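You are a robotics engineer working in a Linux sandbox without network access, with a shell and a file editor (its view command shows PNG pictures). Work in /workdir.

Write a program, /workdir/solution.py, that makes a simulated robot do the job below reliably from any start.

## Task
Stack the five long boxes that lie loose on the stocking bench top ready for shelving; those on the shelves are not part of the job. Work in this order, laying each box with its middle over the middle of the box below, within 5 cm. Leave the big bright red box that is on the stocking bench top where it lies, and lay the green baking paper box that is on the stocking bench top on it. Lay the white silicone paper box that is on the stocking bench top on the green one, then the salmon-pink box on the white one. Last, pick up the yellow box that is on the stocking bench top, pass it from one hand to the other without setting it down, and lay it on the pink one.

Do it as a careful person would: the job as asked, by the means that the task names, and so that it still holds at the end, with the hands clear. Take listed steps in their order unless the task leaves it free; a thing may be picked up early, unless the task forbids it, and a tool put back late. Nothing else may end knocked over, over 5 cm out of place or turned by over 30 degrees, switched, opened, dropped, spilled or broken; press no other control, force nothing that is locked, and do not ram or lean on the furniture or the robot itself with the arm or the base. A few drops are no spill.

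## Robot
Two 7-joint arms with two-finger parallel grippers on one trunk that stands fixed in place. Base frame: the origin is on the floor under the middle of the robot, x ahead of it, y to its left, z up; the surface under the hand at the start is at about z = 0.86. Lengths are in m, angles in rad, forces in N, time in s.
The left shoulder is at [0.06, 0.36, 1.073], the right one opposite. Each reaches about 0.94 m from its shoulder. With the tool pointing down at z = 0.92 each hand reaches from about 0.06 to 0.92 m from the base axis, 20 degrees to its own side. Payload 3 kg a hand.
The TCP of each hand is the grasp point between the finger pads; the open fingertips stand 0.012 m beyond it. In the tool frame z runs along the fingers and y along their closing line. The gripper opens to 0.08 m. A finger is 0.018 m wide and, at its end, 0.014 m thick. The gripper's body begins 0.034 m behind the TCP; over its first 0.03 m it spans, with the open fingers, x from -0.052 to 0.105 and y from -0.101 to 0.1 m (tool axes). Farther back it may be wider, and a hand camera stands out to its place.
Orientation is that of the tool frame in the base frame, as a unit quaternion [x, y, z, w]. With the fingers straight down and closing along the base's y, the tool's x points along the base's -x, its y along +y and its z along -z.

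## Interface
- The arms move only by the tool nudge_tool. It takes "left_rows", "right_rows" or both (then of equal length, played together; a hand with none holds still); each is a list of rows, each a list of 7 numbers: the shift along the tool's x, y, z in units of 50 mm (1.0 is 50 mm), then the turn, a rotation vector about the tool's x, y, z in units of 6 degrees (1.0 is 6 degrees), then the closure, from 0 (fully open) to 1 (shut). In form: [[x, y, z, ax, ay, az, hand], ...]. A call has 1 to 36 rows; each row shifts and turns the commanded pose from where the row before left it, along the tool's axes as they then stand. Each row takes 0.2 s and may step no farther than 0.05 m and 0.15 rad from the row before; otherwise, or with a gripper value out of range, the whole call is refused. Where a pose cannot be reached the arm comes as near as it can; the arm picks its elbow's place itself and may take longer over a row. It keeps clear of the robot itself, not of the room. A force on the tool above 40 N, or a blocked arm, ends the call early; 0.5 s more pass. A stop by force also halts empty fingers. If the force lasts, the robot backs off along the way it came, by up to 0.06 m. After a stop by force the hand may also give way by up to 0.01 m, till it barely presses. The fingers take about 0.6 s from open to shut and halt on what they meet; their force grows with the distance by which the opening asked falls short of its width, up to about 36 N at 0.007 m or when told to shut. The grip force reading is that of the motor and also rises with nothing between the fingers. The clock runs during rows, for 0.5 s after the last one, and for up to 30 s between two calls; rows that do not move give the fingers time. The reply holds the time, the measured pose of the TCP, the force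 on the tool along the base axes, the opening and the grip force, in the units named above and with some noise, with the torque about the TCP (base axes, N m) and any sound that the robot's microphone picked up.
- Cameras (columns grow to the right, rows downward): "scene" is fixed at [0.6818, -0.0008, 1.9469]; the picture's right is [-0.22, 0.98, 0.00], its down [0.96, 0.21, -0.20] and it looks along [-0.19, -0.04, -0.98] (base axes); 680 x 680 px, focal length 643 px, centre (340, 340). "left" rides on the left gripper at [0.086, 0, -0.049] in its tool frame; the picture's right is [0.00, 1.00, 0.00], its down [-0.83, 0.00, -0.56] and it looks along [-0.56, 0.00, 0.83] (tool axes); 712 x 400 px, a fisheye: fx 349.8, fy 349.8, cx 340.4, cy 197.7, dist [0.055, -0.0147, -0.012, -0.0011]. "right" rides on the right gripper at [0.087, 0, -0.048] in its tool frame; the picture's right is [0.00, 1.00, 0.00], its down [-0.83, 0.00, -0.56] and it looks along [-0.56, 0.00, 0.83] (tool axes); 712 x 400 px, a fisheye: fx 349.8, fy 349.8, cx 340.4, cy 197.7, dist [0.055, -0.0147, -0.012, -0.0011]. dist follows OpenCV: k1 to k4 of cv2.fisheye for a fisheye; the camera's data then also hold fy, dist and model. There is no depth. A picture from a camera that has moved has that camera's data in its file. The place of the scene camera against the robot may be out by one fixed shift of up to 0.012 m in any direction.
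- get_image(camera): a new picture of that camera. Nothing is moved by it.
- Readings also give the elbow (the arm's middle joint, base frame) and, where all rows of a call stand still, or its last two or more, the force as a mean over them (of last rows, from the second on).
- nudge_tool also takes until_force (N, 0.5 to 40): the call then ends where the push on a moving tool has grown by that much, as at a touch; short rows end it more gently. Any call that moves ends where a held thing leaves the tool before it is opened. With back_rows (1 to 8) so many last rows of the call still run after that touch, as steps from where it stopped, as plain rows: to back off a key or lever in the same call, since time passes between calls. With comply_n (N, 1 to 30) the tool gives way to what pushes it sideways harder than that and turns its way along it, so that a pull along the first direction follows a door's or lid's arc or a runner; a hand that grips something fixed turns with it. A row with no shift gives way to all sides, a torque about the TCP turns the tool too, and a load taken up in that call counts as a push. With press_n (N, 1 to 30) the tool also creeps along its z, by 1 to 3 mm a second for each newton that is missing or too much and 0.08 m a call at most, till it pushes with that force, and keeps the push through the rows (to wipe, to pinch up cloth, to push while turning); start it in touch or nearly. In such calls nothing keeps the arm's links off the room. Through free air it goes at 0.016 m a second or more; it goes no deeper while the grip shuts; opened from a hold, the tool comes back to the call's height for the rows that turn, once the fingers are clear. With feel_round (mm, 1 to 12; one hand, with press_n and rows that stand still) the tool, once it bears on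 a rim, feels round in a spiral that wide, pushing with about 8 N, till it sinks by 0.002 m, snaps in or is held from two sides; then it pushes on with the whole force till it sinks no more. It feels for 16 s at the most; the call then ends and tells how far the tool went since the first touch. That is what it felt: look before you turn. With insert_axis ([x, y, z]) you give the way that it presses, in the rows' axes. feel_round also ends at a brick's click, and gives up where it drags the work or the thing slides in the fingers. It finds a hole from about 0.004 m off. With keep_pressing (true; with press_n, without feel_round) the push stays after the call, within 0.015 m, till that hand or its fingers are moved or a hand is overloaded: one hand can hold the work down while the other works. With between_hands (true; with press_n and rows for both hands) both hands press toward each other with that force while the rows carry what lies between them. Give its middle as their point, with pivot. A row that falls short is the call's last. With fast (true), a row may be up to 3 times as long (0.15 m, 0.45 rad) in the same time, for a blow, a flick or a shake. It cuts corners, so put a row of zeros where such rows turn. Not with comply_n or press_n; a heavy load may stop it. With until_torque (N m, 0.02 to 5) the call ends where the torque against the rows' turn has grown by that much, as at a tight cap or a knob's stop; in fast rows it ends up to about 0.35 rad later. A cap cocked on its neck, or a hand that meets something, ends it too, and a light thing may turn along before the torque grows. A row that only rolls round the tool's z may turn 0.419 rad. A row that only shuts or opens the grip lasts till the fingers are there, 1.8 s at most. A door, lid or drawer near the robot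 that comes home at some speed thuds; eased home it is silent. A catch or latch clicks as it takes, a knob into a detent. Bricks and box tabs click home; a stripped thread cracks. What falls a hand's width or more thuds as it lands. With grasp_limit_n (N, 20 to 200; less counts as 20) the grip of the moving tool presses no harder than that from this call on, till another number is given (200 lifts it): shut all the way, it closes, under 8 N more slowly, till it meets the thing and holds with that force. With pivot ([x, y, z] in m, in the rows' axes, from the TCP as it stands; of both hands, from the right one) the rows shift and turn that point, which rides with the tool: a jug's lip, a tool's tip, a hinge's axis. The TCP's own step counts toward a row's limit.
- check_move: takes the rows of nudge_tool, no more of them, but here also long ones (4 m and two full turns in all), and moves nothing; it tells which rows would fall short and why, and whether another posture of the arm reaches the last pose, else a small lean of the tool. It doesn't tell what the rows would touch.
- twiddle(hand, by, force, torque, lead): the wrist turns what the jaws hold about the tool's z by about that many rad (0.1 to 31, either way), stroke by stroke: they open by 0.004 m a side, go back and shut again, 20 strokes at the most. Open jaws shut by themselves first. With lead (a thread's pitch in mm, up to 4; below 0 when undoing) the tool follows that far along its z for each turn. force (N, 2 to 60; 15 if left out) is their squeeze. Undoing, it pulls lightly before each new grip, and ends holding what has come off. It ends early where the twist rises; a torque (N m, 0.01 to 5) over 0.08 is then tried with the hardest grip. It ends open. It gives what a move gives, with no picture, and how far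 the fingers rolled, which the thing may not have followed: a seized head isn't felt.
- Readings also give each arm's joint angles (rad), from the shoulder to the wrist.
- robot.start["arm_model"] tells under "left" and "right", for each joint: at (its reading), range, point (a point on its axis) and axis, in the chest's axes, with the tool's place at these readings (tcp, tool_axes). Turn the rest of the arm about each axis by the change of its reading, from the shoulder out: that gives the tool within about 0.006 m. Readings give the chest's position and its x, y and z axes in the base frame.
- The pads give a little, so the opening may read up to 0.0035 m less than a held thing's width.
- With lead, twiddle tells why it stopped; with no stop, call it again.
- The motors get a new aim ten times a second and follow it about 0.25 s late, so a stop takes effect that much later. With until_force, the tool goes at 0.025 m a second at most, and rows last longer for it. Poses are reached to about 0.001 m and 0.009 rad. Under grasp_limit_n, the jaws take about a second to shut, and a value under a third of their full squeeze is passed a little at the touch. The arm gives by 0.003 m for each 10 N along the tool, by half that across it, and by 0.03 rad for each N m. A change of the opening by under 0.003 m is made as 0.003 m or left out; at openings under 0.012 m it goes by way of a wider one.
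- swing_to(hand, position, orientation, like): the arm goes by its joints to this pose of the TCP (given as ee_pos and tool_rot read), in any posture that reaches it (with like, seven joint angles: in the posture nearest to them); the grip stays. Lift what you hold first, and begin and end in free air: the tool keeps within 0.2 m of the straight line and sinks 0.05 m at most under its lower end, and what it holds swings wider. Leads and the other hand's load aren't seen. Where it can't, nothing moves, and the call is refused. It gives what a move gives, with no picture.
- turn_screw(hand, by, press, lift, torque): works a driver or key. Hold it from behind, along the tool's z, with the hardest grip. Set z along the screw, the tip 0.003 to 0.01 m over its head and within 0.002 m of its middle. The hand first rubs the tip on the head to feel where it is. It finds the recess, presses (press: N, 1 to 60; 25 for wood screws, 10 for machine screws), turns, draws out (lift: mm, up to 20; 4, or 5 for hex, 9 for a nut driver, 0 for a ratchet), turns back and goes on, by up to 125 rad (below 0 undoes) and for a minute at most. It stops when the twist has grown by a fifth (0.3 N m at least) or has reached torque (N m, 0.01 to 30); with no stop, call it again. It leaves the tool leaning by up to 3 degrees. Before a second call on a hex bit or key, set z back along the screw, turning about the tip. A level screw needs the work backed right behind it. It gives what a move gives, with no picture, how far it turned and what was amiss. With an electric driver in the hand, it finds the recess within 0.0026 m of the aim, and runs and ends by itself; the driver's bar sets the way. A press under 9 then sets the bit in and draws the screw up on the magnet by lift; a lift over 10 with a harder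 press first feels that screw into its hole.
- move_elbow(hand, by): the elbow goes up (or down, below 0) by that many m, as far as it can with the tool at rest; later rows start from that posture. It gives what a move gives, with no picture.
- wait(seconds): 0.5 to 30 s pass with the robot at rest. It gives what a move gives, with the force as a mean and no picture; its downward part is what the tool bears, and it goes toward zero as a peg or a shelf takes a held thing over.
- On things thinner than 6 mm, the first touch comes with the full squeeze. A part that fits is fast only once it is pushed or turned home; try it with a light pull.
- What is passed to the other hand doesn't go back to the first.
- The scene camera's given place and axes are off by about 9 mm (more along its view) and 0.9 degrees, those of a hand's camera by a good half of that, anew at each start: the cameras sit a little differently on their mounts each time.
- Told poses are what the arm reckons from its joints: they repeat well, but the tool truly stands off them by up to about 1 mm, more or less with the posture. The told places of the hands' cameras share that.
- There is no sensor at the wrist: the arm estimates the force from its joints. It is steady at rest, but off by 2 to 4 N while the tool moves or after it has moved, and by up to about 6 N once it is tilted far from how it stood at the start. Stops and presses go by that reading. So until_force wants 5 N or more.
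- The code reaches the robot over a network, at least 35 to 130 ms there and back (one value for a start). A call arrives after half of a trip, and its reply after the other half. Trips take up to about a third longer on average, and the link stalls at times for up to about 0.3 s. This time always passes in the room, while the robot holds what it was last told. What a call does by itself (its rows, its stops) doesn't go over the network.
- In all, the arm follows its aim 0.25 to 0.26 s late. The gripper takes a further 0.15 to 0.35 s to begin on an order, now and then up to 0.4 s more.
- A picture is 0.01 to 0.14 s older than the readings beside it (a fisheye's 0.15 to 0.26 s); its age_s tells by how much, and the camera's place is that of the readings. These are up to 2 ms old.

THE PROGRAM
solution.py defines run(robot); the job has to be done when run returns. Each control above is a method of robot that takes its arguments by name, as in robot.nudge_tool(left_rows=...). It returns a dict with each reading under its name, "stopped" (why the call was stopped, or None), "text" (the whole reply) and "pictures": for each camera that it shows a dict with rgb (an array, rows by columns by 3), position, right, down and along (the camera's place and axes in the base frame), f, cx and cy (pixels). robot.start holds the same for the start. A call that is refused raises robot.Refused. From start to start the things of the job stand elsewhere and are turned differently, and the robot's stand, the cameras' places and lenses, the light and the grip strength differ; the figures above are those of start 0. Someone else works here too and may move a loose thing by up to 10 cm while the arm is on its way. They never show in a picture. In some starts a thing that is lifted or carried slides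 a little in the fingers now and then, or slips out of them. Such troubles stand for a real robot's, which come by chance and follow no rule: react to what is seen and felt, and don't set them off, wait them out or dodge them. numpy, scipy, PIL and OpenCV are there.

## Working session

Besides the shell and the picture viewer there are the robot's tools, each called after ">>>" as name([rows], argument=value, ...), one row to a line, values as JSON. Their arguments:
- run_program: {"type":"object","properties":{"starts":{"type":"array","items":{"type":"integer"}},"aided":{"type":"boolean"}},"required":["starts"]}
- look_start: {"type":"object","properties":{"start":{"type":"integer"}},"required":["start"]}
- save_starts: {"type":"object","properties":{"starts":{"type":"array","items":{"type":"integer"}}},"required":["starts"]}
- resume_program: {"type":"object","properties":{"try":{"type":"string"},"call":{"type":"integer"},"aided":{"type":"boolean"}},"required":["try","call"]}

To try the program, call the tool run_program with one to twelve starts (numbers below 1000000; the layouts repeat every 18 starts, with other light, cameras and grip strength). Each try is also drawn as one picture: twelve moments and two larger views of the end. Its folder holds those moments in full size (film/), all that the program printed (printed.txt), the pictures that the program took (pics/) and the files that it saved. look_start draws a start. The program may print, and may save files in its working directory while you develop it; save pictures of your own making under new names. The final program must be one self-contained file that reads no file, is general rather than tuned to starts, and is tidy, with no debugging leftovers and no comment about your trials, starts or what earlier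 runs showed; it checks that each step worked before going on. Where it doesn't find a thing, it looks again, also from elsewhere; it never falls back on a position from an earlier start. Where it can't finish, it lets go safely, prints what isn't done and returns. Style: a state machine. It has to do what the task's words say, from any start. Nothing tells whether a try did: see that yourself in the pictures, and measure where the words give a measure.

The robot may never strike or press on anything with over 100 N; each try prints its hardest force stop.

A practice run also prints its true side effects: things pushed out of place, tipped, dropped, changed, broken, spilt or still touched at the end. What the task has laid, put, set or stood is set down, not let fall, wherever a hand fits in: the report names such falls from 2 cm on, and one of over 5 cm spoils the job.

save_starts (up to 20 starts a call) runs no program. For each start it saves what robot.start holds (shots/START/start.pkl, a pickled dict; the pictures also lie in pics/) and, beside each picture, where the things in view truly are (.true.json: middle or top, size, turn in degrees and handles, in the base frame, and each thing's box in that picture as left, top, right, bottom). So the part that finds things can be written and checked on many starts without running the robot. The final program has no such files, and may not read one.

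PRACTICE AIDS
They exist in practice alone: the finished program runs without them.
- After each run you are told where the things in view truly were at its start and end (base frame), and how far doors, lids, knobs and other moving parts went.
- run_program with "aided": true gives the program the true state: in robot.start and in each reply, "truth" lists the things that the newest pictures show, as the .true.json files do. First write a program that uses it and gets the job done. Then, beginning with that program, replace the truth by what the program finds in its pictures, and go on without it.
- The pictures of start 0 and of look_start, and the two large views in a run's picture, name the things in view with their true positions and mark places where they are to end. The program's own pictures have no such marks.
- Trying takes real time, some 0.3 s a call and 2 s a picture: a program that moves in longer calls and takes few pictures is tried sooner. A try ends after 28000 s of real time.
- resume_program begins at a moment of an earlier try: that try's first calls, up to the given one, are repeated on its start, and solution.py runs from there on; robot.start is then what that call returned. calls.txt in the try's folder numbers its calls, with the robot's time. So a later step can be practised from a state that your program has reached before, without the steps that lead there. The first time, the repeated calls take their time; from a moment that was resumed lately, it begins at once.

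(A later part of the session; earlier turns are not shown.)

```bash
cd /workdir && cat src/a_head.py src/c_body.py
```

```text
"""Stack five long boxes on the stocking bench with a two-armed robot.

The boxes are found by fitting their known shapes to the pictures. A state machine moves one
box at a time, checks each step, and plans the next one from what it sees. A box that has fallen
is found again, turned the right way up if it has rolled over, and taken anew.
"""
from contextlib import suppress
from dataclasses import dataclass, replace
from enum import Enum, auto
from itertools import product

import cv2
import numpy as np
from scipy.spatial.transform import Rotation

BENCH_Z = 0.86
ORDER = ("red", "green", "white", "pink", "yellow")
SIZES = {  # length, and side of the square end
    "red": (0.370, 0.062),
    "green": (0.360, 0.058),
    "white": (0.345, 0.050),
    "pink": (0.320, 0.055),
    "yellow": (0.315, 0.050),
}
HANDS = {"right": -1, "left": 1}  # the sign of y on the hand's own side
UP = np.array([0.0, 0.0, 1.0])
DEG = np.pi / 180


# ---------------------------------------------------------------- geometry

def turn(vector):
    return Rotation.from_rotvec(vector).as_matrix()


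def unit(vector):
    return vector / np.linalg.norm(vector)


def wrap(angle, period=2 * np.pi):
    return (angle + period / 2) % period - period / 2


def ramp(value, zero, one):
    return np.clip((value - zero) / (one - zero), 0.0, 1.0)


def grid(*ranges):
    """All combinations of the given coordinates, one to a row."""
    return np.stack(np.meshgrid(*ranges, indexing="ij"), -1).reshape(-1, len(ranges))


@dataclass(frozen=True, eq=False)
class Frame:
    """A place and three axes. `a @ b` puts b, given in a's axes, where a is given."""
    centre: np.ndarray
    axes: np.ndarray

    @property
    def yaw(self):
        return np.arctan2(self.axes[1, 0], self.axes[0, 0])

    def world(self, points):
        return self.centre + points @ self.axes.T

    def local(self, points):
        return (points - self.centre) @ self.axes

    def __matmul__(self, other):
        return replace(other, centre=self.world(other.centre), axes=self.axes @ other.axes)

    def inverse(self):
        return Frame(-self.centre @ self.axes, self.axes.T)

    def moved(self, shift):
        return replace(self, centre=self.centre + shift)

    def shifted(self, step):
        """Moved by a shift and a rotation vector, both in its own axes."""
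        return replace(self, centre=self.world(np.asarray(step[:3])), axes=self.axes @ turn(step[3:]))

    def near(self, other, distance, angle):
        return (np.linalg.norm(self.centre - other.centre) < distance
                and Rotation.from_matrix(self.axes.T @ other.axes).magnitude() < angle)


@dataclass(frozen=True, eq=False)
class Box(Frame):
    """A box's middle and its axes: along it, across it and up."""
    name: str

    @classmethod
    def flat(cls, name, xy, yaw, foot=BENCH_Z):
        return cls(np.array([xy[0], xy[1], foot + SIZES[name][1] / 2]), turn(yaw * UP), name)

    @property
    def half(self):
        length, side = SIZES[self.name]
        return np.array([length, side, side]) / 2

    @property
    def slope(self):
        return np.arccos(min(1.0, self.axes[2, 2]))

    @property
    def top(self):
        return self.centre[2] + self.half[2]

    @property
    def foot(self):
        return self.centre[2] - self.half[2]

    def reversed(self):
        return self.shifted([0, 0, 0, 0, 0, np.pi])

    def tipped(self, angle):
        """Turned towards its y axis, about its lower edge on that side."""
        edge = self.half * [0, 1, -1]
        return self.shifted([*edge, -angle, 0, 0]).shifted([*-edge, 0, 0, 0])

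    def rolled(self, quarters):
        """Where it lies after so many quarter turns that way."""
        return self.shifted([0, 2 * self.half[1] * quarters, 0, 0, 0, 0])

    def corners(self):
        return self.world(grid([-1, 1], [-1, 1], [-1, 1]) * self.half)

    def underside(self):
        return self.world(grid(np.linspace(-1, 1, 13), [-1, 0, 1], [-1]) * self.half)

    def beside(self, points):
        """How far the points lie outside the box's outline, seen from above."""
        flat = (points[..., :2] - self.centre[:2]) @ turn(self.yaw * UP)[:2, :2]
        over = np.abs(flat) - self.half[:2]
        return np.linalg.norm(np.maximum(over, 0), axis=-1) + np.minimum(over.max(-1), 0)

    def above(self, points):
        """How far the points lie over the top face."""
        along = np.clip(self.local(points)[..., 0], -self.half[0], self.half[0])
        return points[..., 2] - self.top - along * self.axes[2, 0]

    def hides(self, eye, points, margin):
        """Which of the points the box, grown by the margin, hides from the eye."""
        start = self.local(eye)
        rays = self.local(points) - start + 1e-9
        low, high = (-self.half - margin - start) / rays, (self.half + margin - start) / rays
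        enter, leave = np.minimum(low, high).max(-1), np.maximum(low, high).min(-1)
        return (enter < leave) & (enter < 1) & (leave > 0)

    def carrying(self, name):
        """Where that box belongs on this one."""
        return Box.flat(name, self.centre, self.yaw, self.top)

    def bears(self, other):
        """Whether the other box rests on this one, in any way."""
        return other.centre[2] > self.centre[2] + 0.012 and self.beside(other.underside()).min() < -0.005

    def bears_squarely(self, other):
        along, across, _ = self.local(other.centre)
        return (abs(other.foot - self.top) < 0.012 and other.slope < 4 * DEG and abs(along) < 0.03
                and abs(across) < 0.014 and abs(wrap(other.yaw - self.yaw, np.pi)) < 10 * DEG)


class Setback(Exception):
    """A step did not work out."""


# ---------------------------------------------------------------- the robot's body

FULL_OPENING = 0.08
GRIP_LIMIT = 20    # N; the cartons give way under a harder grip
UPPER_ARM, FOREARM = 0.326, 0.393
FOREARM_CRANK = 12 * DEG  # between the forearm's axis and the line from the elbow to the wrist
WRIST_OFFSET = 0.088  # from the wrist to the tool's z axis
HAND_LENGTH = 0.207  # from there to the TCP
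SWING_HEIGHT = 1.27  # of the TCP, from which the hand can swing round over the stack
HAND_CAMERA = np.array([0.086, 0.0, -0.049])
DOWN = np.diag([1.0, -1.0, -1.0])


def other_hand(hand):
    return "left" if hand == "right" else "right"


def shoulder(hand):
    return np.array([0.06, HANDS[hand] * 0.36, 1.073])


def upright_tool(position, yaw):
    return Frame(np.array(position, float), turn(yaw * UP) @ DOWN)


def parking(hand):
    """Out of the scene camera's way, with the hand's camera looking across the bench."""
    return upright_tool([0.37, HANDS[hand] * 0.58, 1.2], HANDS[hand] * 90 * DEG)


def reach_left(hand, tool):
    """How much farther the arm could stretch."""
    x, y, z = tool.local(shoulder(hand))
    return UPPER_ARM + FOREARM - np.hypot(np.hypot(x, y) - WRIST_OFFSET, z + HAND_LENGTH)


def within_reach(hand, tool, spare=0.008):
    """The pose, drawn level towards the shoulder as far as need be."""
    for _ in range(3):
        inward = unit((shoulder(hand) - tool.centre) * [1, 1, 0])
        tool = tool.moved(inward * max(0.0, spare - reach_left(hand, tool)))
    return tool


def wrist_place(hand, tool):
    return tool.world(WRIST_OFFSET * unit(tool.local(shoulder(hand)) * [1, 1, 0]) - [0, 0, HAND_LENGTH])


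def wrist_bend(hand, tool):
    """How far the hand is bent down from the forearm. Below zero, the wrist may turn inside out."""
    reach = wrist_place(hand, tool) - shoulder(hand)
    span, pointing = np.linalg.norm(reach), tool.axes[:, 2]
    inner = np.arccos(min(1.0, (FOREARM ** 2 + span ** 2 - UPPER_ARM ** 2) / (2 * FOREARM * span)))
    forearm = np.arcsin(reach[2] / span) - inner - FOREARM_CRANK
    return forearm - np.arctan2(pointing[2], pointing @ unit(reach * [1, 1, 0]))


def wrist_twist(hand, tool):
    """The tool's yaw at which the last joint is in the middle of its range, and the turn from it."""
    x, y, _ = tool.centre - shoulder(hand)
    middle = np.arctan2(y, x) + HANDS[hand] * 135 * DEG
    return middle, wrap(tool.yaw - middle)


def hand_points(hand, tool, opening):
    """Points on the undersides of the fingers, the gripper, its camera, the wrist and the forearm."""
    fingers = [[x, side * (opening / 2 + thickness), z] for x, side, (thickness, z) in
               product((-0.01, 0.01), (-1, 1), ((0, 0.012), (0.014, 0.012), (0.02, -0.012), (0.027, -0.03)))]
    body = grid([-0.03, 0.03], np.linspace(-0.102, 0.102, 9), [-0.034])
    fittings = [[x, y, z] for (x, z), y in product(((-0.052, -0.047), (0.07, -0.04), (0.105, -0.04)), (-0.016, 0.016))]
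    wrist = wrist_place(hand, tool)
    back = unit((shoulder(hand) - wrist) * [1, 1, 0])
    rise = np.clip(0.06 + 2.5 * reach_left(hand, tool), 0.06, 0.45)
    along, aside = np.hsplit(grid(np.arange(-0.05, 0.27, 0.05), [-0.08, -0.04, 0, 0.04, 0.08, 0.12]), 2)
    arm = wrist + along * back + aside * HANDS[hand] * np.cross(UP, back) + (rise * np.maximum(along, 0) - 0.075) * UP
    return np.vstack([tool.world(np.vstack([fingers, body, fittings])), arm])


def flank_points(tool):
    """Points on the sides of the gripper and the wrist, which stand out as the tool leans."""
    heights = (0.102, -0.1), (0.07, -0.2), (0.07, -0.27)
    return tool.world(np.array([[x, side * y, z] for x, side, (y, z) in product((-0.04, 0.04), (-1, 1), heights)]))


def clearance(points, boxes):
    """The least distance by which the points pass beside or over the boxes."""
    return min((np.maximum(box.beside(points), box.above(points)).min() for box in boxes), default=1.0)


def joint_frames(model, readings, hand):
    """A point on each joint's axis, and the axis, in the base frame."""
    axes, origin = np.array(readings["chest axes"]).T, np.array(readings["chest position"])
    frames = []
    for angle, rest, point, axis in zip(readings[f"{hand}_joint angles"], model["at"], model["point"], model["axis"]):
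        frames.append((origin + axes @ point, axes @ axis))
        axes = axes @ turn((angle - rest) * np.array(axis))
        origin = frames[-1][0] - axes @ point
    return frames


def pose_numbers(hand, tool):
    """Place, yaw and lean. The yaw is unwrapped so that no straight blend passes the joint's stop."""
    yaw = sum(wrist_twist(hand, tool))
    lean = Rotation.from_matrix(upright_tool(tool.centre, yaw).axes.T @ tool.axes).as_rotvec()
    return np.r_[tool.centre, yaw, lean]


def numbers_pose(numbers):
    return upright_tool(numbers[:3], numbers[3]).shifted([0, 0, 0, *numbers[4:]])


def still_rows(*closures):
    return [[0.0] * 6 + [closure] for closure in closures]


class Arms:
    """The robot's controls, by poses instead of rows."""

    def __init__(self, robot):
        self.robot = robot
        self.readings = robot.start
        self.models = robot.start["arm_model"]
        self.cameras = {name: Camera(name) for name in ("scene", *HANDS)}
        self.aims = {hand: self.tool(hand) for hand in HANDS}
        self.closure = dict.fromkeys(HANDS, 0.0)

    def tool(self, hand):
        return Frame(np.array(self.readings[f"{hand}_ee_pos"]),
                     Rotation.from_quat(self.readings[f"{hand}_tool_rot"]).as_matrix())

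    def opening(self, hand):
        return self.readings[f"{hand}_gripper_width"]

    def holds(self, hand, name):
        return (self.readings[f"{hand}_grasp_force"] > 6
                and abs(self.opening(hand) - SIZES[name][1] + 0.001) < 0.007)

    def look(self, camera):
        return self.view(camera, self.robot.get_image(camera=camera))

    def view(self, camera, reply):
        return View(self.cameras[camera], reply["pictures"][camera], self._balls(camera))

    def _balls(self, camera):
        """Balls (x, y, z, radius) that cover the parts of the robot that the camera may see."""
        balls = []

        def limb(start, end, radius):
            count = int(np.linalg.norm(end - start) / (0.6 * radius)) + 2
            balls.extend([*centre, radius] for centre in np.linspace(start, end, count))

        for hand, side in HANDS.items():
            tool, finger = self.tool(hand), self.opening(hand) / 2 + 0.008
            parts = [([0, y * finger, 0.003], [0, y * (finger + 0.01), -0.035], 0.016) for y in (-1, 1)]
            if hand != camera:
                parts += [([0, -0.08, -0.065], [0, 0.08, -0.065], 0.045),
                          ([-0.035, 0, -0.05], [0.095, 0, -0.055], 0.028),
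                          ([0, 0, -0.11], [0, 0, -0.26], 0.062),
                          ([0, 0, -0.13], [0, side * 0.06, -0.13], 0.05)]
                frames = joint_frames(self.models[hand], self.readings, hand)
                elbow, (wrist, hinge) = frames[3][0], frames[5]
                bulge = -side * 0.075 * hinge
                limb(shoulder(hand), elbow, 0.10)
                limb(elbow, (elbow + wrist) / 2, 0.09)
                limb((elbow + wrist + bulge) / 2, wrist + bulge, 0.075)
                limb(wrist + bulge, wrist, 0.07)
                limb(wrist, tool.world(np.array([0, 0, -HAND_LENGTH])), 0.07)
            for start, end, radius in parts:
                limb(*tool.world(np.array([start, end])), radius)
        return np.array(balls)

    def _command(self, control, **arguments):
        try:
            self.readings = control(**arguments)
        except self.robot.Refused as refusal:
            raise Setback(f"a move was refused: {refusal}") from refusal
        return self.readings["stopped"]

    def _nudge(self, rows_by_hand, **options):
        rows = {f"{hand}_rows": rows for hand, rows in rows_by_hand.items()}
        return self._command(self.robot.nudge_tool, **rows, grasp_limit_n=GRIP_LIMIT, **options)

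    def set_opening(self, hand, opening):
        self.closure[hand] = 1 - opening / FULL_OPENING
        for _ in range(3):
            self._nudge({hand: still_rows(self.closure[hand], self.closure[hand])})
            if abs(self.opening(hand) - opening) < 0.004 or (not opening and self.readings[f"{hand}_grasp_force"] > 10):
                break

    def swap_grips(self, giver, taker):
        """Shut one hand, and open the other as soon as that is done: a carton is crushed by both grips."""
        self.closure.update({giver: 0.0, taker: 1.0})
        self._nudge({giver: still_rows(1.0, 0.0), taker: still_rows(1.0, 1.0)})

    def follow(self, hand, poses, step=0.045, **options):
        """Move through the poses, starting and ending gently. Returns why it stopped, or None."""
        pose = self.aims[hand]
        numbers = np.array([pose_numbers(hand, each) for each in (pose, *poses)])
        legs = np.diff(numbers, axis=0)
        turning = np.abs(legs[:, 3]) + np.linalg.norm(legs[:, 4:], axis=1)
        spans = np.maximum(np.linalg.norm(legs[:, :3], axis=1) / step, turning / (3 * step)) + 1e-6
        marks = np.r_[0, np.cumsum(spans)]
        count = int(marks[-1]) + 3
        paces = np.minimum(np.minimum(np.arange(1, count + 1), np.arange(count, 0, -1)), 3)
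        rows = []
        for mark in np.cumsum(paces) / paces.sum() * marks[-1]:
            after = numbers_pose(np.array([np.interp(mark, marks, column) for column in numbers.T]))
            change = pose.inverse() @ after
            rotation = Rotation.from_matrix(change.axes).as_rotvec()
            rows.append([*map(float, np.r_[change.centre / 0.05, rotation / (6 * DEG)]), self.closure[hand]])
            pose = after
        rows += still_rows(self.closure[hand])
        for first in range(0, len(rows), 36):
            stopped = self._nudge({hand: rows[first:first + 36]}, **options)
            if stopped:
                break
        on_aim = not stopped and self.tool(hand).near(pose, 0.004, 2 * DEG)
        self.aims[hand] = pose if on_aim else self.tool(hand)
        return stopped

    def move(self, hand, poses, step=0.045):
        """Move through the poses in free air."""
        stopped = self.follow(hand, poses, step)
        if not stopped and not self.tool(hand).near(poses[-1], 0.005, 2 * DEG):
            stopped = self.follow(hand, poses[-1:], step)
        if stopped or not self.tool(hand).near(poses[-1], 0.012, 4 * DEG):
            raise Setback(f"the {hand} hand did not get there: {stopped or 'it fell short'}")

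    def is_inside_out(self, hand):
        """Whether the wrist is bent backwards up to its stop. Rows do not bring it back from there."""
        return self.readings[f"{hand}_joint angles"][5] < self.models[hand]["range"][5][0] + 0.1

    def unfold(self, hand):
        """Raise the arm as a whole into free air, and swing it by its joints to its parking place."""
        pivot, home = shoulder(hand), parking(hand)
        tool = self.tool(hand).moved(-pivot)
        low, high = np.arcsin(np.array([tool.centre[2], SWING_HEIGHT - pivot[2]]) / np.linalg.norm(tool.centre))
        axis = unit(np.cross(tool.centre, UP))
        rises = np.linspace(0, max(0, high - low), 8)
        self.move(hand, [Frame(pivot, turn(rise * axis)) @ tool for rise in rises], 0.03)
        stopped = self._command(self.robot.swing_to, hand=hand, position=home.centre.tolist(),
                                orientation=Rotation.from_matrix(home.axes).as_quat().tolist(),
                                like=list(self.robot.start[f"{hand}_joint angles"]))
        self.aims[hand] = self.tool(hand)
        if stopped:
            raise Setback(f"the {hand} arm did not swing home: {stopped}")

    def ease_to(self, hand, pose):
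        """Move slowly to the pose, stopping at a touch. Returns whether the hand got there."""
        for step in (0.005, 0.002):
            if not self.follow(hand, [pose], step, until_force=9):
                break
        return self.tool(hand).near(pose, 0.005, 3 * DEG)

    def touch_down(self, hand, pose, leeway=0.02):
        """Sink till the hand or its load bears on something. Returns whether that was near the pose."""
        for _ in range(3):
            touched = self.follow(hand, [pose.moved(-0.022 * UP)], 0.003, until_force=6)
            height = self.tool(hand).centre[2] - pose.centre[2]
            if not touched or height < 0.005:
                break
        return bool(touched) and height < leeway
```

```bash
cd /workdir && cat src/e_job.py
```

```text
# ---------------------------------------------------------------- the job

MAX_SETBACKS = 30
MAX_RIGHTINGS = 12
MAX_STEPS = 500
CARRY_STEP = 0.035   # m in a row, with a box in the hand
PULL_FORCE = 8       # N on a box's top, to draw it over the bench
NEAREST_SIGHT = 0.021  # a hand's camera makes nothing of a face that is closer than this
LOOKOUTS = {"right": ((0.50, -0.50), (0.70, -0.55), (0.50, -0.80), (0.60, -0.20)),
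            "left": ((0.50, 0.50), (0.68, 0.50), (0.50, 0.75), (0.60, 0.20))}


class State(Enum):
    SURVEY = auto()   # look over the whole bench
    PLAN = auto()     # choose the next errand
    SIGHT = auto()    # look at the box from close by
    INSPECT = auto()  # if it has fallen, see whether it is still the right way up
    PULL = auto()     # draw it clear of its neighbour
    GRASP = auto()    # take it and lift it
    PASS = auto()     # pass it to the other hand
    AIM = auto()      # bring it beside the stack and look at both
    LAY = auto()      # set it down and let go
    ROLL = auto()     # or set it on its edge and push it over, to bring its lid back on top
    VERIFY = auto()   # see that it lies as it should
    RECOVER = auto()  # get the hands free after a setback
    DONE = auto()
    GIVE_UP = auto()


class Job:
    """The state machine. Each state's method does its step, checks it and names the next state."""

    def __init__(self, robot):
        self.arms = Arms(robot)
        self.first_views = [self.arms.view(hand, robot.start) for hand in HANDS]
        self.planner = None
        self.boxes = {}         # where the boxes lie, but for a held one
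        self.first_places = {}  # where they lay at first
        self.untouched = set()  # the names of those that still lie there
        self.outlines = []      # all that the cameras have seen of them there
        self.errand = None
        self.hand = None        # the hand at work
        self.held = None        # the box in that hand, in the tool's axes
        self.dropped = None     # the name of a box that was last known to be in a hand
        self.fallen = set()     # the names of those that have fallen, and may have rolled over
        self.doubted = None     # a box's place that the last look before a grasp did not bear out
        self.survey_due = True
        self.setbacks = 0
        self.rightings = 0

    def run(self):
        steps = {State.SURVEY: self.survey, State.PLAN: self.plan, State.SIGHT: self.sight,
                 State.INSPECT: self.inspect, State.PULL: self.pull, State.GRASP: self.grasp,
                 State.PASS: self.pass_over, State.AIM: self.aim, State.LAY: self.lay, State.ROLL: self.roll,
                 State.VERIFY: self.verify, State.RECOVER: self.recover}
        state = State.SURVEY
        for _ in range(MAX_STEPS):
            try:
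                state = steps[state]()
            except Setback as setback:
                print(f"Setback in {state.name.lower()}: {setback}")
                self.setbacks += 1
                state = State.RECOVER if self.setbacks < MAX_SETBACKS else State.GIVE_UP
            if state in (State.DONE, State.GIVE_UP):
                break
        if state is State.DONE:
            print("The five boxes are stacked.")
        else:
            self.give_up()

    # ---- moving

    def travel(self, hand, goal):
        """Take a hand, and the box in it if there is one, to a pose by a clear way."""
        held = self.held if hand == self.hand else None
        start = self.arms.aims[hand]
        if self.planner:
            poses = self.planner.route(hand, start, goal, self.boxes.values(), held)
        else:
            poses = [start.moved(max(0.0, goal.centre[2] - 0.1 - start.centre[2]) * UP), goal]
        self.arms.move(hand, poses, CARRY_STEP if held else 0.045)
        if held:
            self.check_hold()

    def park(self, *hands):
        for hand in hands:
            if not self.arms.tool(hand).near(parking(hand), 0.02, 5 * DEG):
                self.travel(hand, parking(hand))

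    def descend(self, tool, height):
        """Bring the hand at work over the pose, and then straight down to that height above it."""
        hand = self.hand
        if abs(self.arms.opening(hand) - self.errand.grip.opening) > 0.004:
            self.arms.set_opening(hand, self.errand.grip.opening)
        rise = self.arms.aims[hand].centre[2] - tool.centre[2]
        self.arms.move(hand, [within_reach(hand, tool.moved(lift * UP), 0.003) for lift in (rise, height)], 0.03)

    def withdraw(self, hand, opening=FULL_OPENING, outward=0.0):
        """Open the fingers and lift them clear of the box between them."""
        self.arms.set_opening(hand, opening)
        tool = self.arms.aims[hand]
        self.arms.move(hand, [within_reach(hand, tool.moved(0.05 * UP + outward * tool.axes[:, 0]), 0.003)], 0.02)

    def let_go(self, box):
        self.boxes[box.name] = box
        self.held = self.dropped = None
        self.withdraw(self.hand, FULL_OPENING if self.errand.stacking else self.errand.grip.opening)

    def check_hold(self):
        if not self.arms.holds(self.hand, self.held.name):
            raise Setback(f"the {self.held.name} box is no longer in the fingers")

    def held_box(self):
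        return self.arms.tool(self.hand) @ self.held

    # ---- finding the boxes

    def in_the_way(self, name):
        """The boxes that may hide this one."""
        held = [self.held_box()] if self.held and self.held.name != name else []
        return apart_from(self.boxes, name) + held

    def is_covered(self, box):
        return any(box.bears(other) and abs(wrap(box.yaw - other.yaw, np.pi)) < 20 * DEG
                   for other in self.boxes.values())

    def settled(self, found):
        """The fit, made again lying flat unless something props the box up."""
        box, others = found.box, self.in_the_way(found.box.name)
        floors = [BENCH_Z] + [other.top for other in others if other.beside(box.centre) < 0.005]
        floor = min(floors, key=lambda level: abs(level - box.foot))
        sunken = box.corners()[:, 2].min() < BENCH_Z - 0.012
        gaps = [other.beside(box.underside()).min() for other in others]
        gaps.append(self.planner.bench.room(box.underside()).min() if self.planner else 0.0)
        if not sunken and min(gaps) < 0.01 and (abs(floor - box.foot) > 0.016 or box.slope > 3 * DEG):
            return found
        views = [outline.view for outline in found.outlines]
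        return fit(Box.flat(box.name, box.centre, box.yaw, floor), views, LYING, others)

    def find_again(self, view, box, radius=0.13):
        """The fit of a box at or near its known place and at the same height, or None."""
        others = self.in_the_way(box.name)
        aslant = box.slope > 3 * DEG
        found = fit(box, [view], ANYHOW if aslant else LYING, others)
        if aslant:
            return self.settled(found) if found.sides > 30 and found.support > 0.7 else None
        if found.sides > 30 and found.support > 0.88:
            return found
        found, merit = find(view, box, radius, 45 * DEG, LYING, others)
        return found if merit > 0.15 and found.support > 0.65 else None

    def find_anywhere(self, view, name):
        guess = Box.flat(name, (0.6, -0.08), 0.0)
        found, merit = find(view, guess, 0.7, 90 * DEG, LEVEL, self.in_the_way(name))
        return self.settled(found) if merit > 0.2 else None

    def find_close_up(self, view, box):
        """The fit of a box under the hand's camera; aslant or at another height only if that is clear."""
        best = self.find_again(view, box)
        needed = best.support + 0.15 if best else 0.65
        for rise in (0.0, 0.03, 0.06, -0.03):
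            if needed < 1 and box.foot + rise > BENCH_Z - 0.01:
                guess = Box.flat(box.name, box.centre, box.yaw, box.foot + rise)
                free, merit = find(view, guess, 0.13, 45 * DEG, ANYHOW, self.in_the_way(box.name))
                free = merit > 0.15 and self.settled(free)
                if free and free.support > needed:
                    best, needed = free, free.support
        return best

    def looked_twice(self, box):
        """Whether the box was doubted at this place before, and has been sighted there again since."""
        before, self.doubted = self.doubted, box
        return before is not None and before.name == box.name and before.near(box, 0.006, 1.5 * DEG)

    def notice_moves(self, view, skip=None):
        """Follow the boxes that the view shows to have been moved. Returns their names."""
        moved = []
        for name, box in list(self.boxes.items()):
            if name == skip or self.is_covered(box):
                continue
            found = self.find_again(view, box)
            if (found and not found.box.near(box, 0.015, 3 * DEG) and found.ends >= 4 and found.support > 0.8
                    and (view.colour_share(found.box, self.in_the_way(name)) or 0) > 0.6
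                    and self.relocate(view, found.box)):
                moved.append(name)
        return moved

    def relocate(self, view, box, alone=False):
        """Note a box's new place, if it can rest there. Returns whether it can.

        The boxes under it have gone with it, unless the view shows the lowest to have stayed.
        """
        before = self.boxes[box.name]
        beneath = sorted((other for other in self.boxes.values() if other.bears(before) and self.is_covered(other)),
                         key=lambda other: other.foot)
        if beneath:
            carried = [box @ before.inverse() @ other for other in beneath]
            around = [other for other in self.in_the_way(box.name) if other not in beneath] + [box]
            stayed, gone = (fit(pile[0], [view], LYING, around + pile[1:]).support for pile in (beneath, carried))
            if not alone and stayed < gone + 0.1:
                self.boxes.update((other.name, other) for other in carried)
            elif beneath[-1].beside(box.centre) > 0.005:
                return False
        self.boxes[box.name] = box
        self.untouched.discard(box.name)
        return True

    def stack_has_moved(self, scene):
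        """Follow the box that the held one is to lie on. Returns whether it has been moved."""
        below = self.boxes[ORDER[ORDER.index(self.held.name) - 1]]
        if below.name in self.notice_moves(scene):
            return True
        share = scene.colour_share(below, self.in_the_way(below.name))
        if share is not None and share < 0.1 and not self.find_again(scene, below, 0.01):
            raise Setback(f"the {below.name} box is no longer on top of the stack")
        return False

    def recount_stack(self, view, pile):
        """Find the top of what was stacked, and keep the boxes under it. Returns whether it was found."""
        for height in reversed(range(len(pile))):
            guess = pile[height]
            found, merit = find(view, guess, 0.15, 90 * DEG, LYING)
            if merit < 0.15:
                continue
            in_place = found.box.near(guess, 0.015, 3 * DEG) or found.box.reversed().near(guess, 0.015, 3 * DEG)
            on_bench = Box.flat(guess.name, guess.centre, guess.yaw)
            if in_place or not height or merit > find(view, on_bench, 0.3, 90 * DEG, LYING)[1]:
                self.boxes = {box.name: box for box in pile[:height + 1]}
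                loose = guess.name == self.dropped or not height
                if (in_place and not loose) or self.relocate(view, found.box, alone=loose):
                    return True
        return False

    def calibrate(self, views, radius):
        """Fit the cameras' errors and the boxes' first places to each other, with these views added."""
        count = len(self.outlines)
        for view in views:
            seen = dict(self.boxes)
            for _ in range(2):
                fits = []
                for name in sorted(self.untouched):
                    found, merit = find(view, seen[name], radius, 4 * DEG, LEVEL, apart_from(seen, name))
                    if merit > 0.15 and found.support > 0.6 and found.box.near(self.boxes[name], 1.5 * radius, 4 * DEG):
                        seen[name] = found.box
                        fits.append(found)
            self.outlines += [found.outlines[0] for found in fits]
        if len(self.outlines) > count:
            self.first_places, _ = adjust(self.first_places, self.outlines, 2 * LYING, list(self.arms.cameras.values()))
            self.boxes.update((name, self.first_places[name]) for name in self.untouched)

    def side_of_bottom(self, box):
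        """From which side (1 or -1) the box's bottom is to be seen, there or on top; None if from neither."""
        others = self.in_the_way(box.name)
        for side in (1, -1):
            stand = self.planner.side_view(box, side, others)
            if stand:
                hand, pose = stand
                self.park(other_hand(hand))
                self.travel(hand, pose)
                view = self.arms.look(hand)
                if max(bottom_print(view, box, face, others) for face in (side, 0)) > 0.1:
                    return side
        return None

    # ---- seeing a held box

    def between_fingers(self, box, shift_back=0.0):
        """The box put square and midway between the fingers of the hand at work, in that tool's axes."""
        held = self.arms.tool(self.hand).inverse() @ box.shifted([-shift_back, 0, 0, 0, 0, 0])
        across = np.array([0.0, np.sign(held.axes[1, 1]), 0.0])
        along = unit(held.axes[:, 0] * [1, 0, 1])
        axes = np.column_stack([along, across, np.cross(along, across)])
        return replace(held, centre=held.centre * [1, 0, 1], axes=axes)

    def sense_sag(self):
        """See from the hand at work how far the box has sunk and tipped in its fingers."""
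        view, guess = self.arms.look(self.hand), self.held_box()
        found = fit_held(guess, self.arms.tool(self.hand).centre, view)
        distance = found.box.local(view.frame()[0])[2] - guess.half[2]
        if distance > NEAREST_SIGHT and found.support > 0.75 and found.sides >= 12:
            self.held = self.between_fingers(found.box, guess.local(found.box.centre)[0])

    def sense_shift(self, scene):
        """See in the scene how far the box has slid along between the fingers."""
        box = self.held_box()
        others = self.in_the_way(box.name)
        (match, score), = search(scene, box, 0.13, 0.0, others)
        along, across, _ = box.local(match.centre)
        if score > 0.1 and abs(across) < 0.02:
            found = fit(box.shifted([along, 0, 0, 0, 0, 0]), [scene], LYING * [1, 0.2, 0, 0, 0, 0.2], others)
            if found.ends >= 4 and found.support > 0.6:
                self.held = self.between_fingers(found.box)

    def watch_hold(self):
        """See from the free hand how the box sits in the other. Returns whether it was seen."""
        self.check_hold()
        view = self.arms.look(other_hand(self.hand))
        found = fit(self.held_box(), [view], HELD, reaches=(0.02, 0.01, 0.005, 0.003))
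        if found.support > 0.6:
            self.held = self.between_fingers(found.box)
        return found.support > 0.6

    # ---- the states

    def survey(self):
        self.park(*HANDS)
        scene = self.arms.look("scene")
        pile = stack_of(self.boxes) if "red" in self.boxes else []
        if pile and ORDER[len(pile):len(pile) + 1] == (self.dropped,):
            pile.append(pile[-1].carrying(self.dropped))
        if not self.recount_stack(scene, pile) and pile:
            hand = max(HANDS, key=lambda hand: reach_left(hand, upright_tool(pile[-1].centre, 0)))
            yaw = parking(hand).yaw + wrap(pile[-1].yaw - parking(hand).yaw, np.pi)
            self.travel(hand, overhead(hand, upright_tool(pile[-1].centre + 0.03 * UP, yaw), pile))
            view = self.arms.look(hand)
            self.park(hand)
            if not self.recount_stack(view, pile):
                self.boxes = {}
        self.fallen.update(box.name for box in pile if box.name not in self.boxes)
        self.dropped = None
        for name in ("red", "green", "yellow", "pink", "white"):
            found = None if name in self.boxes else self.find_anywhere(scene, name)
            if found:
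                self.boxes[name] = found.box
        if not self.planner and self.boxes:
            self.first_places = {name: Box.flat(name, box.centre, box.yaw) for name, box in self.boxes.items()}
            self.untouched = set(self.boxes)
            self.calibrate([scene, *self.first_views, *map(self.arms.look, HANDS)], 0.06)
            self.planner = Planner(Bench(scene, self.boxes.values()))
        for hand, places in LOOKOUTS.items():
            for xy in places:
                missing = [name for name in ORDER if name not in self.boxes]
                if missing:
                    self.travel(hand, within_reach(hand, upright_tool([*xy, 1.2], parking(hand).yaw)))
                    view = self.arms.look(hand)
                    for found in filter(None, (self.find_anywhere(view, name) for name in missing)):
                        self.boxes[found.box.name] = found.box
            self.park(hand)
        self.survey_due = False
        return State.PLAN

    def plan(self):
        if self.survey_due:
            return State.SURVEY
        if "red" not in self.boxes or not self.planner:
            raise Setback("the red box is not to be seen")
        height = len(stack_of(self.boxes))
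        if height == len(ORDER):
            return State.DONE
        if ORDER[height] not in self.boxes:
            raise Setback(f"the {ORDER[height]} box is not to be seen")
        self.errand = self.planner.next_errand(self.boxes)
        if not self.errand:
            raise Setback(f"there is no way to take the {ORDER[height]} box")
        self.hand = self.errand.hand
        return State.SIGHT

    def sight(self):
        hand, box = self.hand, self.boxes[self.errand.name]
        self.park(other_hand(hand))
        for back in (0.0, -0.08, 0.15):
            self.travel(hand, overhead(hand, self.errand.grip.tool(box), self.boxes.values(), back))
            view = self.arms.look(hand)
            self.calibrate([view], 0.01)
            found = self.find_close_up(view, self.boxes[box.name])
            if found and found.ends >= 4:
                self.boxes[box.name] = found.box
                self.untouched.discard(box.name)
                if self.notice_moves(view, box.name) or not found.box.near(box, 0.01, 2.5 * DEG):
                    return State.PLAN
                if self.errand.stacking and box.name in self.fallen:
                    return State.INSPECT
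                return State.PULL if isinstance(self.errand.grip, Press) else State.GRASP
        raise Setback(f"the {box.name} box is not where it was")

    def inspect(self):
        box = self.boxes[self.errand.name]
        side = self.side_of_bottom(box)
        if side:
            facing = box if side > 0 else box.reversed()
            self.rightings += 1
            for remedy, way in product((self.planner.turn_over, self.planner.make_room), (facing, facing.reversed())):
                errand = self.rightings <= MAX_RIGHTINGS and remedy(way, self.boxes)
                if errand:
                    self.boxes[box.name], self.errand, self.hand = way, errand, errand.hand
                    return State.SIGHT
            print(f"The {box.name} box has rolled over and cannot be turned back; it is stacked as it lies.")
        self.fallen.discard(box.name)
        return State.SIGHT

    def pull(self):
        hand, box, goal = self.hand, self.boxes[self.errand.name], self.errand.goal
        tool = self.errand.grip.tool(box)
        self.descend(tool, 0.015)
        if not self.arms.touch_down(hand, tool):
            self.planner.failed.append(tool)
            raise Setback(f"the fingertips did not come to rest on the {box.name} box")
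        shift = (goal.centre - box.centre) * [1, 1, 0]
        stopped = self.arms.follow(hand, [self.arms.aims[hand].moved(shift)], 0.006, press_n=PULL_FORCE)
        if stopped:
            raise Setback(f"the {box.name} box would not be drawn aside: {stopped}")
        self.let_go(box.moved(shift))
        return State.VERIFY

    def grasp(self):
        hand, grip, box = self.hand, self.errand.grip, self.boxes[self.errand.name]
        tool = grip.tool(box)
        self.descend(tool, grip.depth + 0.03)
        found = self.find_close_up(self.arms.look(hand), box)
        in_place = found and found.box.near(box, 0.03, 2.5 * DEG) and abs(box.local(found.box.centre)[1]) < 0.007
        if not in_place and not self.looked_twice(box):
            return State.SIGHT
        if not self.arms.ease_to(hand, tool):
            self.planner.failed.append(tool)
            raise Setback(f"the hand met something on its way down to the {box.name} box")
        self.arms.set_opening(hand, 0.0)
        if not self.arms.holds(hand, box.name):
            raise Setback(f"the fingers did not shut on the {box.name} box")
        expected = grip.shut().tool(box).inverse() @ self.boxes.pop(box.name)
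        self.held, self.dropped = expected, box.name
        self.arms.move(hand, [within_reach(hand, tool.moved(0.03 * UP), 0.003)], 0.012)
        self.check_hold()
        scene = self.arms.look("scene")
        self.sense_sag()
        self.sense_shift(scene)
        self.notice_moves(scene)
        if not self.held.near(expected, 0.03, 6 * DEG) or expected.local(self.held.centre)[2] < -0.014:
            self.arms.touch_down(hand, tool)
            self.let_go(self.held_box())
            raise Setback(f"the {box.name} box sat badly in the fingers")
        if self.errand.rolling:
            return State.ROLL
        return State.PASS if self.errand.meeting else State.AIM if self.errand.stacking else State.LAY

    def pass_over(self):
        giver, taker, name = self.hand, other_hand(self.hand), self.errand.name
        grip, outward = taker_grip(self.errand.grip), np.array([0.0, HANDS[taker], 0.0])
        self.travel(giver, self.errand.meeting @ self.held.inverse())
        self.arms.set_opening(taker, grip.opening)
        self.travel(taker, grip.tool(self.held_box()).moved(0.1 * UP + 0.08 * outward))
        if not self.watch_hold():
            raise Setback(f"the {taker} hand does not see the {name} box in the {giver} one")
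        box, giving = self.held_box(), self.arms.tool(giver)
        grip = replace(grip, offset=GIVER_OFFSET + TAKER_OFFSET + grip.way * box.local(giving.centre)[0])
        if grip.offset > TAKER_OFFSET + 0.016:
            raise Setback(f"the {name} box has slid too far to be passed")
        tool = grip.tool(box)
        self.arms.move(taker, [tool.moved(0.045 * UP + away * outward) for away in (0.04, 0.018)], 0.025)
        self.check_hold()
        if not self.arms.ease_to(taker, tool):
            raise Setback(f"the {taker} hand met something on its way to the {name} box")
        self.arms.set_opening(taker, SIZES[name][1] + 0.009)
        self.check_hold()
        self.arms.swap_grips(giver, taker)
        if not self.arms.holds(taker, name):
            raise Setback(f"the {taker} hand did not get hold of the {name} box")
        self.hand = taker
        self.held = self.between_fingers(box)
        self.withdraw(giver, outward=0.02)
        self.check_hold()
        self.planner.taker = taker
        self.arms.move(giver, [within_reach(giver, giving.moved(0.1 * UP - 0.08 * outward))])
        self.watch_hold()
        self.park(giver)
        self.check_hold()
        return State.AIM

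    def aim(self):
        errand = self.errand
        for _ in range(3):
            goal = self.boxes[ORDER[ORDER.index(errand.name) - 1]].carrying(errand.name)
            errand.goal = goal if abs(wrap(goal.yaw - errand.goal.yaw)) < 90 * DEG else goal.reversed()
            self.travel(self.hand, self.planner.side_step(self.hand, self.held, self.held_box(), errand.goal,
                                                          list(self.boxes.values())))
            scene = self.arms.look("scene")
            self.sense_sag()
            self.sense_shift(scene)
            if not self.stack_has_moved(scene):
                return State.LAY
        raise Setback("the stack does not stay in its place")

    def lay(self):
        hand, goal = self.hand, self.errand.goal
        self.travel(hand, within_reach(hand, (goal @ self.held.inverse()).moved(LAY_HEIGHT * UP), 0.003))
        self.sense_sag()
        tool = goal @ self.held.inverse()
        self.arms.follow(hand, [tool.moved(0.012 * UP)], 0.005, until_force=9)
        self.check_hold()
        at_rest = self.arms.touch_down(hand, tool, 0.035)
        self.check_hold()
        if not at_rest:
            raise Setback(f"the {goal.name} box did not come to rest where it should")
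        if self.errand.stacking and self.stack_has_moved(self.arms.look("scene")):
            self.arms.move(hand, [within_reach(hand, tool.moved(LAY_HEIGHT * UP), 0.003)], 0.012)
            return State.AIM
        self.let_go(goal)
        return State.VERIFY

    def roll(self):
        hand, goal = self.hand, self.errand.goal
        self.travel(hand, within_reach(hand, (goal @ self.held.inverse()).moved(LAY_HEIGHT * UP), 0.003))
        self.sense_sag()
        tool = goal.tipped(ROLL_LEAN) @ self.held.inverse()
        self.arms.move(hand, [tool.moved(0.02 * UP)], 0.025)
        self.check_hold()
        if not self.arms.touch_down(hand, tool):
            raise Setback(f"the {goal.name} box did not come to rest on its edge")
        self.boxes[goal.name] = goal.rolled(1)
        self.held = self.dropped = None
        for opening, pose in zip((SIZES[goal.name][1] + 0.012, FULL_OPENING), roll_stroke(self.arms.aims[hand], goal)):
            self.arms.set_opening(hand, opening)
            self.arms.ease_to(hand, pose)
        self.arms.move(hand, [within_reach(hand, upright_tool(pose.centre + 0.08 * UP, tool.yaw))], 0.03)
        return State.VERIFY

    def verify(self):
        hand, box = self.hand, self.boxes[self.errand.name]
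        self.travel(hand, overhead(hand, upright_tool(box.centre, self.arms.tool(hand).yaw), self.boxes.values()))
        view, others = self.arms.look(hand), self.in_the_way(box.name)
        found = fit(box, [view], LYING, others)
        as_laid = (found.support > 0.4 and found.box.near(box, 0.012, 2 * DEG)
                   and (view.colour_share(box, others) or 0) > 0.5)
        if found.support > 0.85 or not as_laid:
            found = self.find_close_up(view, box)
            if not found or abs(found.box.foot - box.foot) > 0.012:
                raise Setback(f"the {box.name} box does not lie where it was laid")
            self.boxes[box.name] = found.box
        self.survey_due |= self.errand.stacking and box.name == ORDER[-1]
        return State.PLAN

    def recover(self):
        self.survey_due = True
        self.untouched.clear()
        if self.held and not self.arms.holds(self.hand, self.held.name):
            self.fallen.add(self.held.name)
            self.held = None
        for hand in [other_hand(self.hand)] if self.held else HANDS:
            if self.arms.is_inside_out(hand):
                self.arms.unfold(hand)
            elif self.arms.tool(hand).centre[2] < parking(hand).centre[2] - 0.01:
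                self.withdraw(hand, outward=0.02 if self.held else 0.0)
        if not self.held:
            return State.SURVEY
        self.park(other_hand(self.hand))
        obstacles = list(self.boxes.values())
        for spot in self.planner.free_spots(self.held_box(), obstacles, self.boxes["red"]):
            for goal in sorted((spot, spot.reversed()), key=lambda end: abs(wrap(end.yaw - self.held_box().yaw))):
                if self.planner.pose_cost(self.hand, goal @ self.held.inverse(), FULL_OPENING, obstacles) < 1.5:
                    self.errand = replace(self.errand, goal=goal, stacking=False, rolling=False, meeting=None)
                    return State.LAY
        return State.GIVE_UP

    def give_up(self):
        """Set down what is held, clear the hands and say what is left to do."""
        with suppress(Setback):
            if self.recover() is State.LAY:
                self.lay()
        with suppress(Setback):
            if self.held:
                self.arms.touch_down(self.hand, self.arms.tool(self.hand).moved((BENCH_Z - self.held_box().foot) * UP))
                self.let_go(self.held_box())
        for hand in HANDS:
            with suppress(Setback):
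                self.park(hand)
        height = len(stack_of(self.boxes)) if "red" in self.boxes else 1
        print("Not done. Not seen to be stacked:", ", ".join(ORDER[height:]) or "the last look at the stack failed")


def run(robot):
    Job(robot).run()
```

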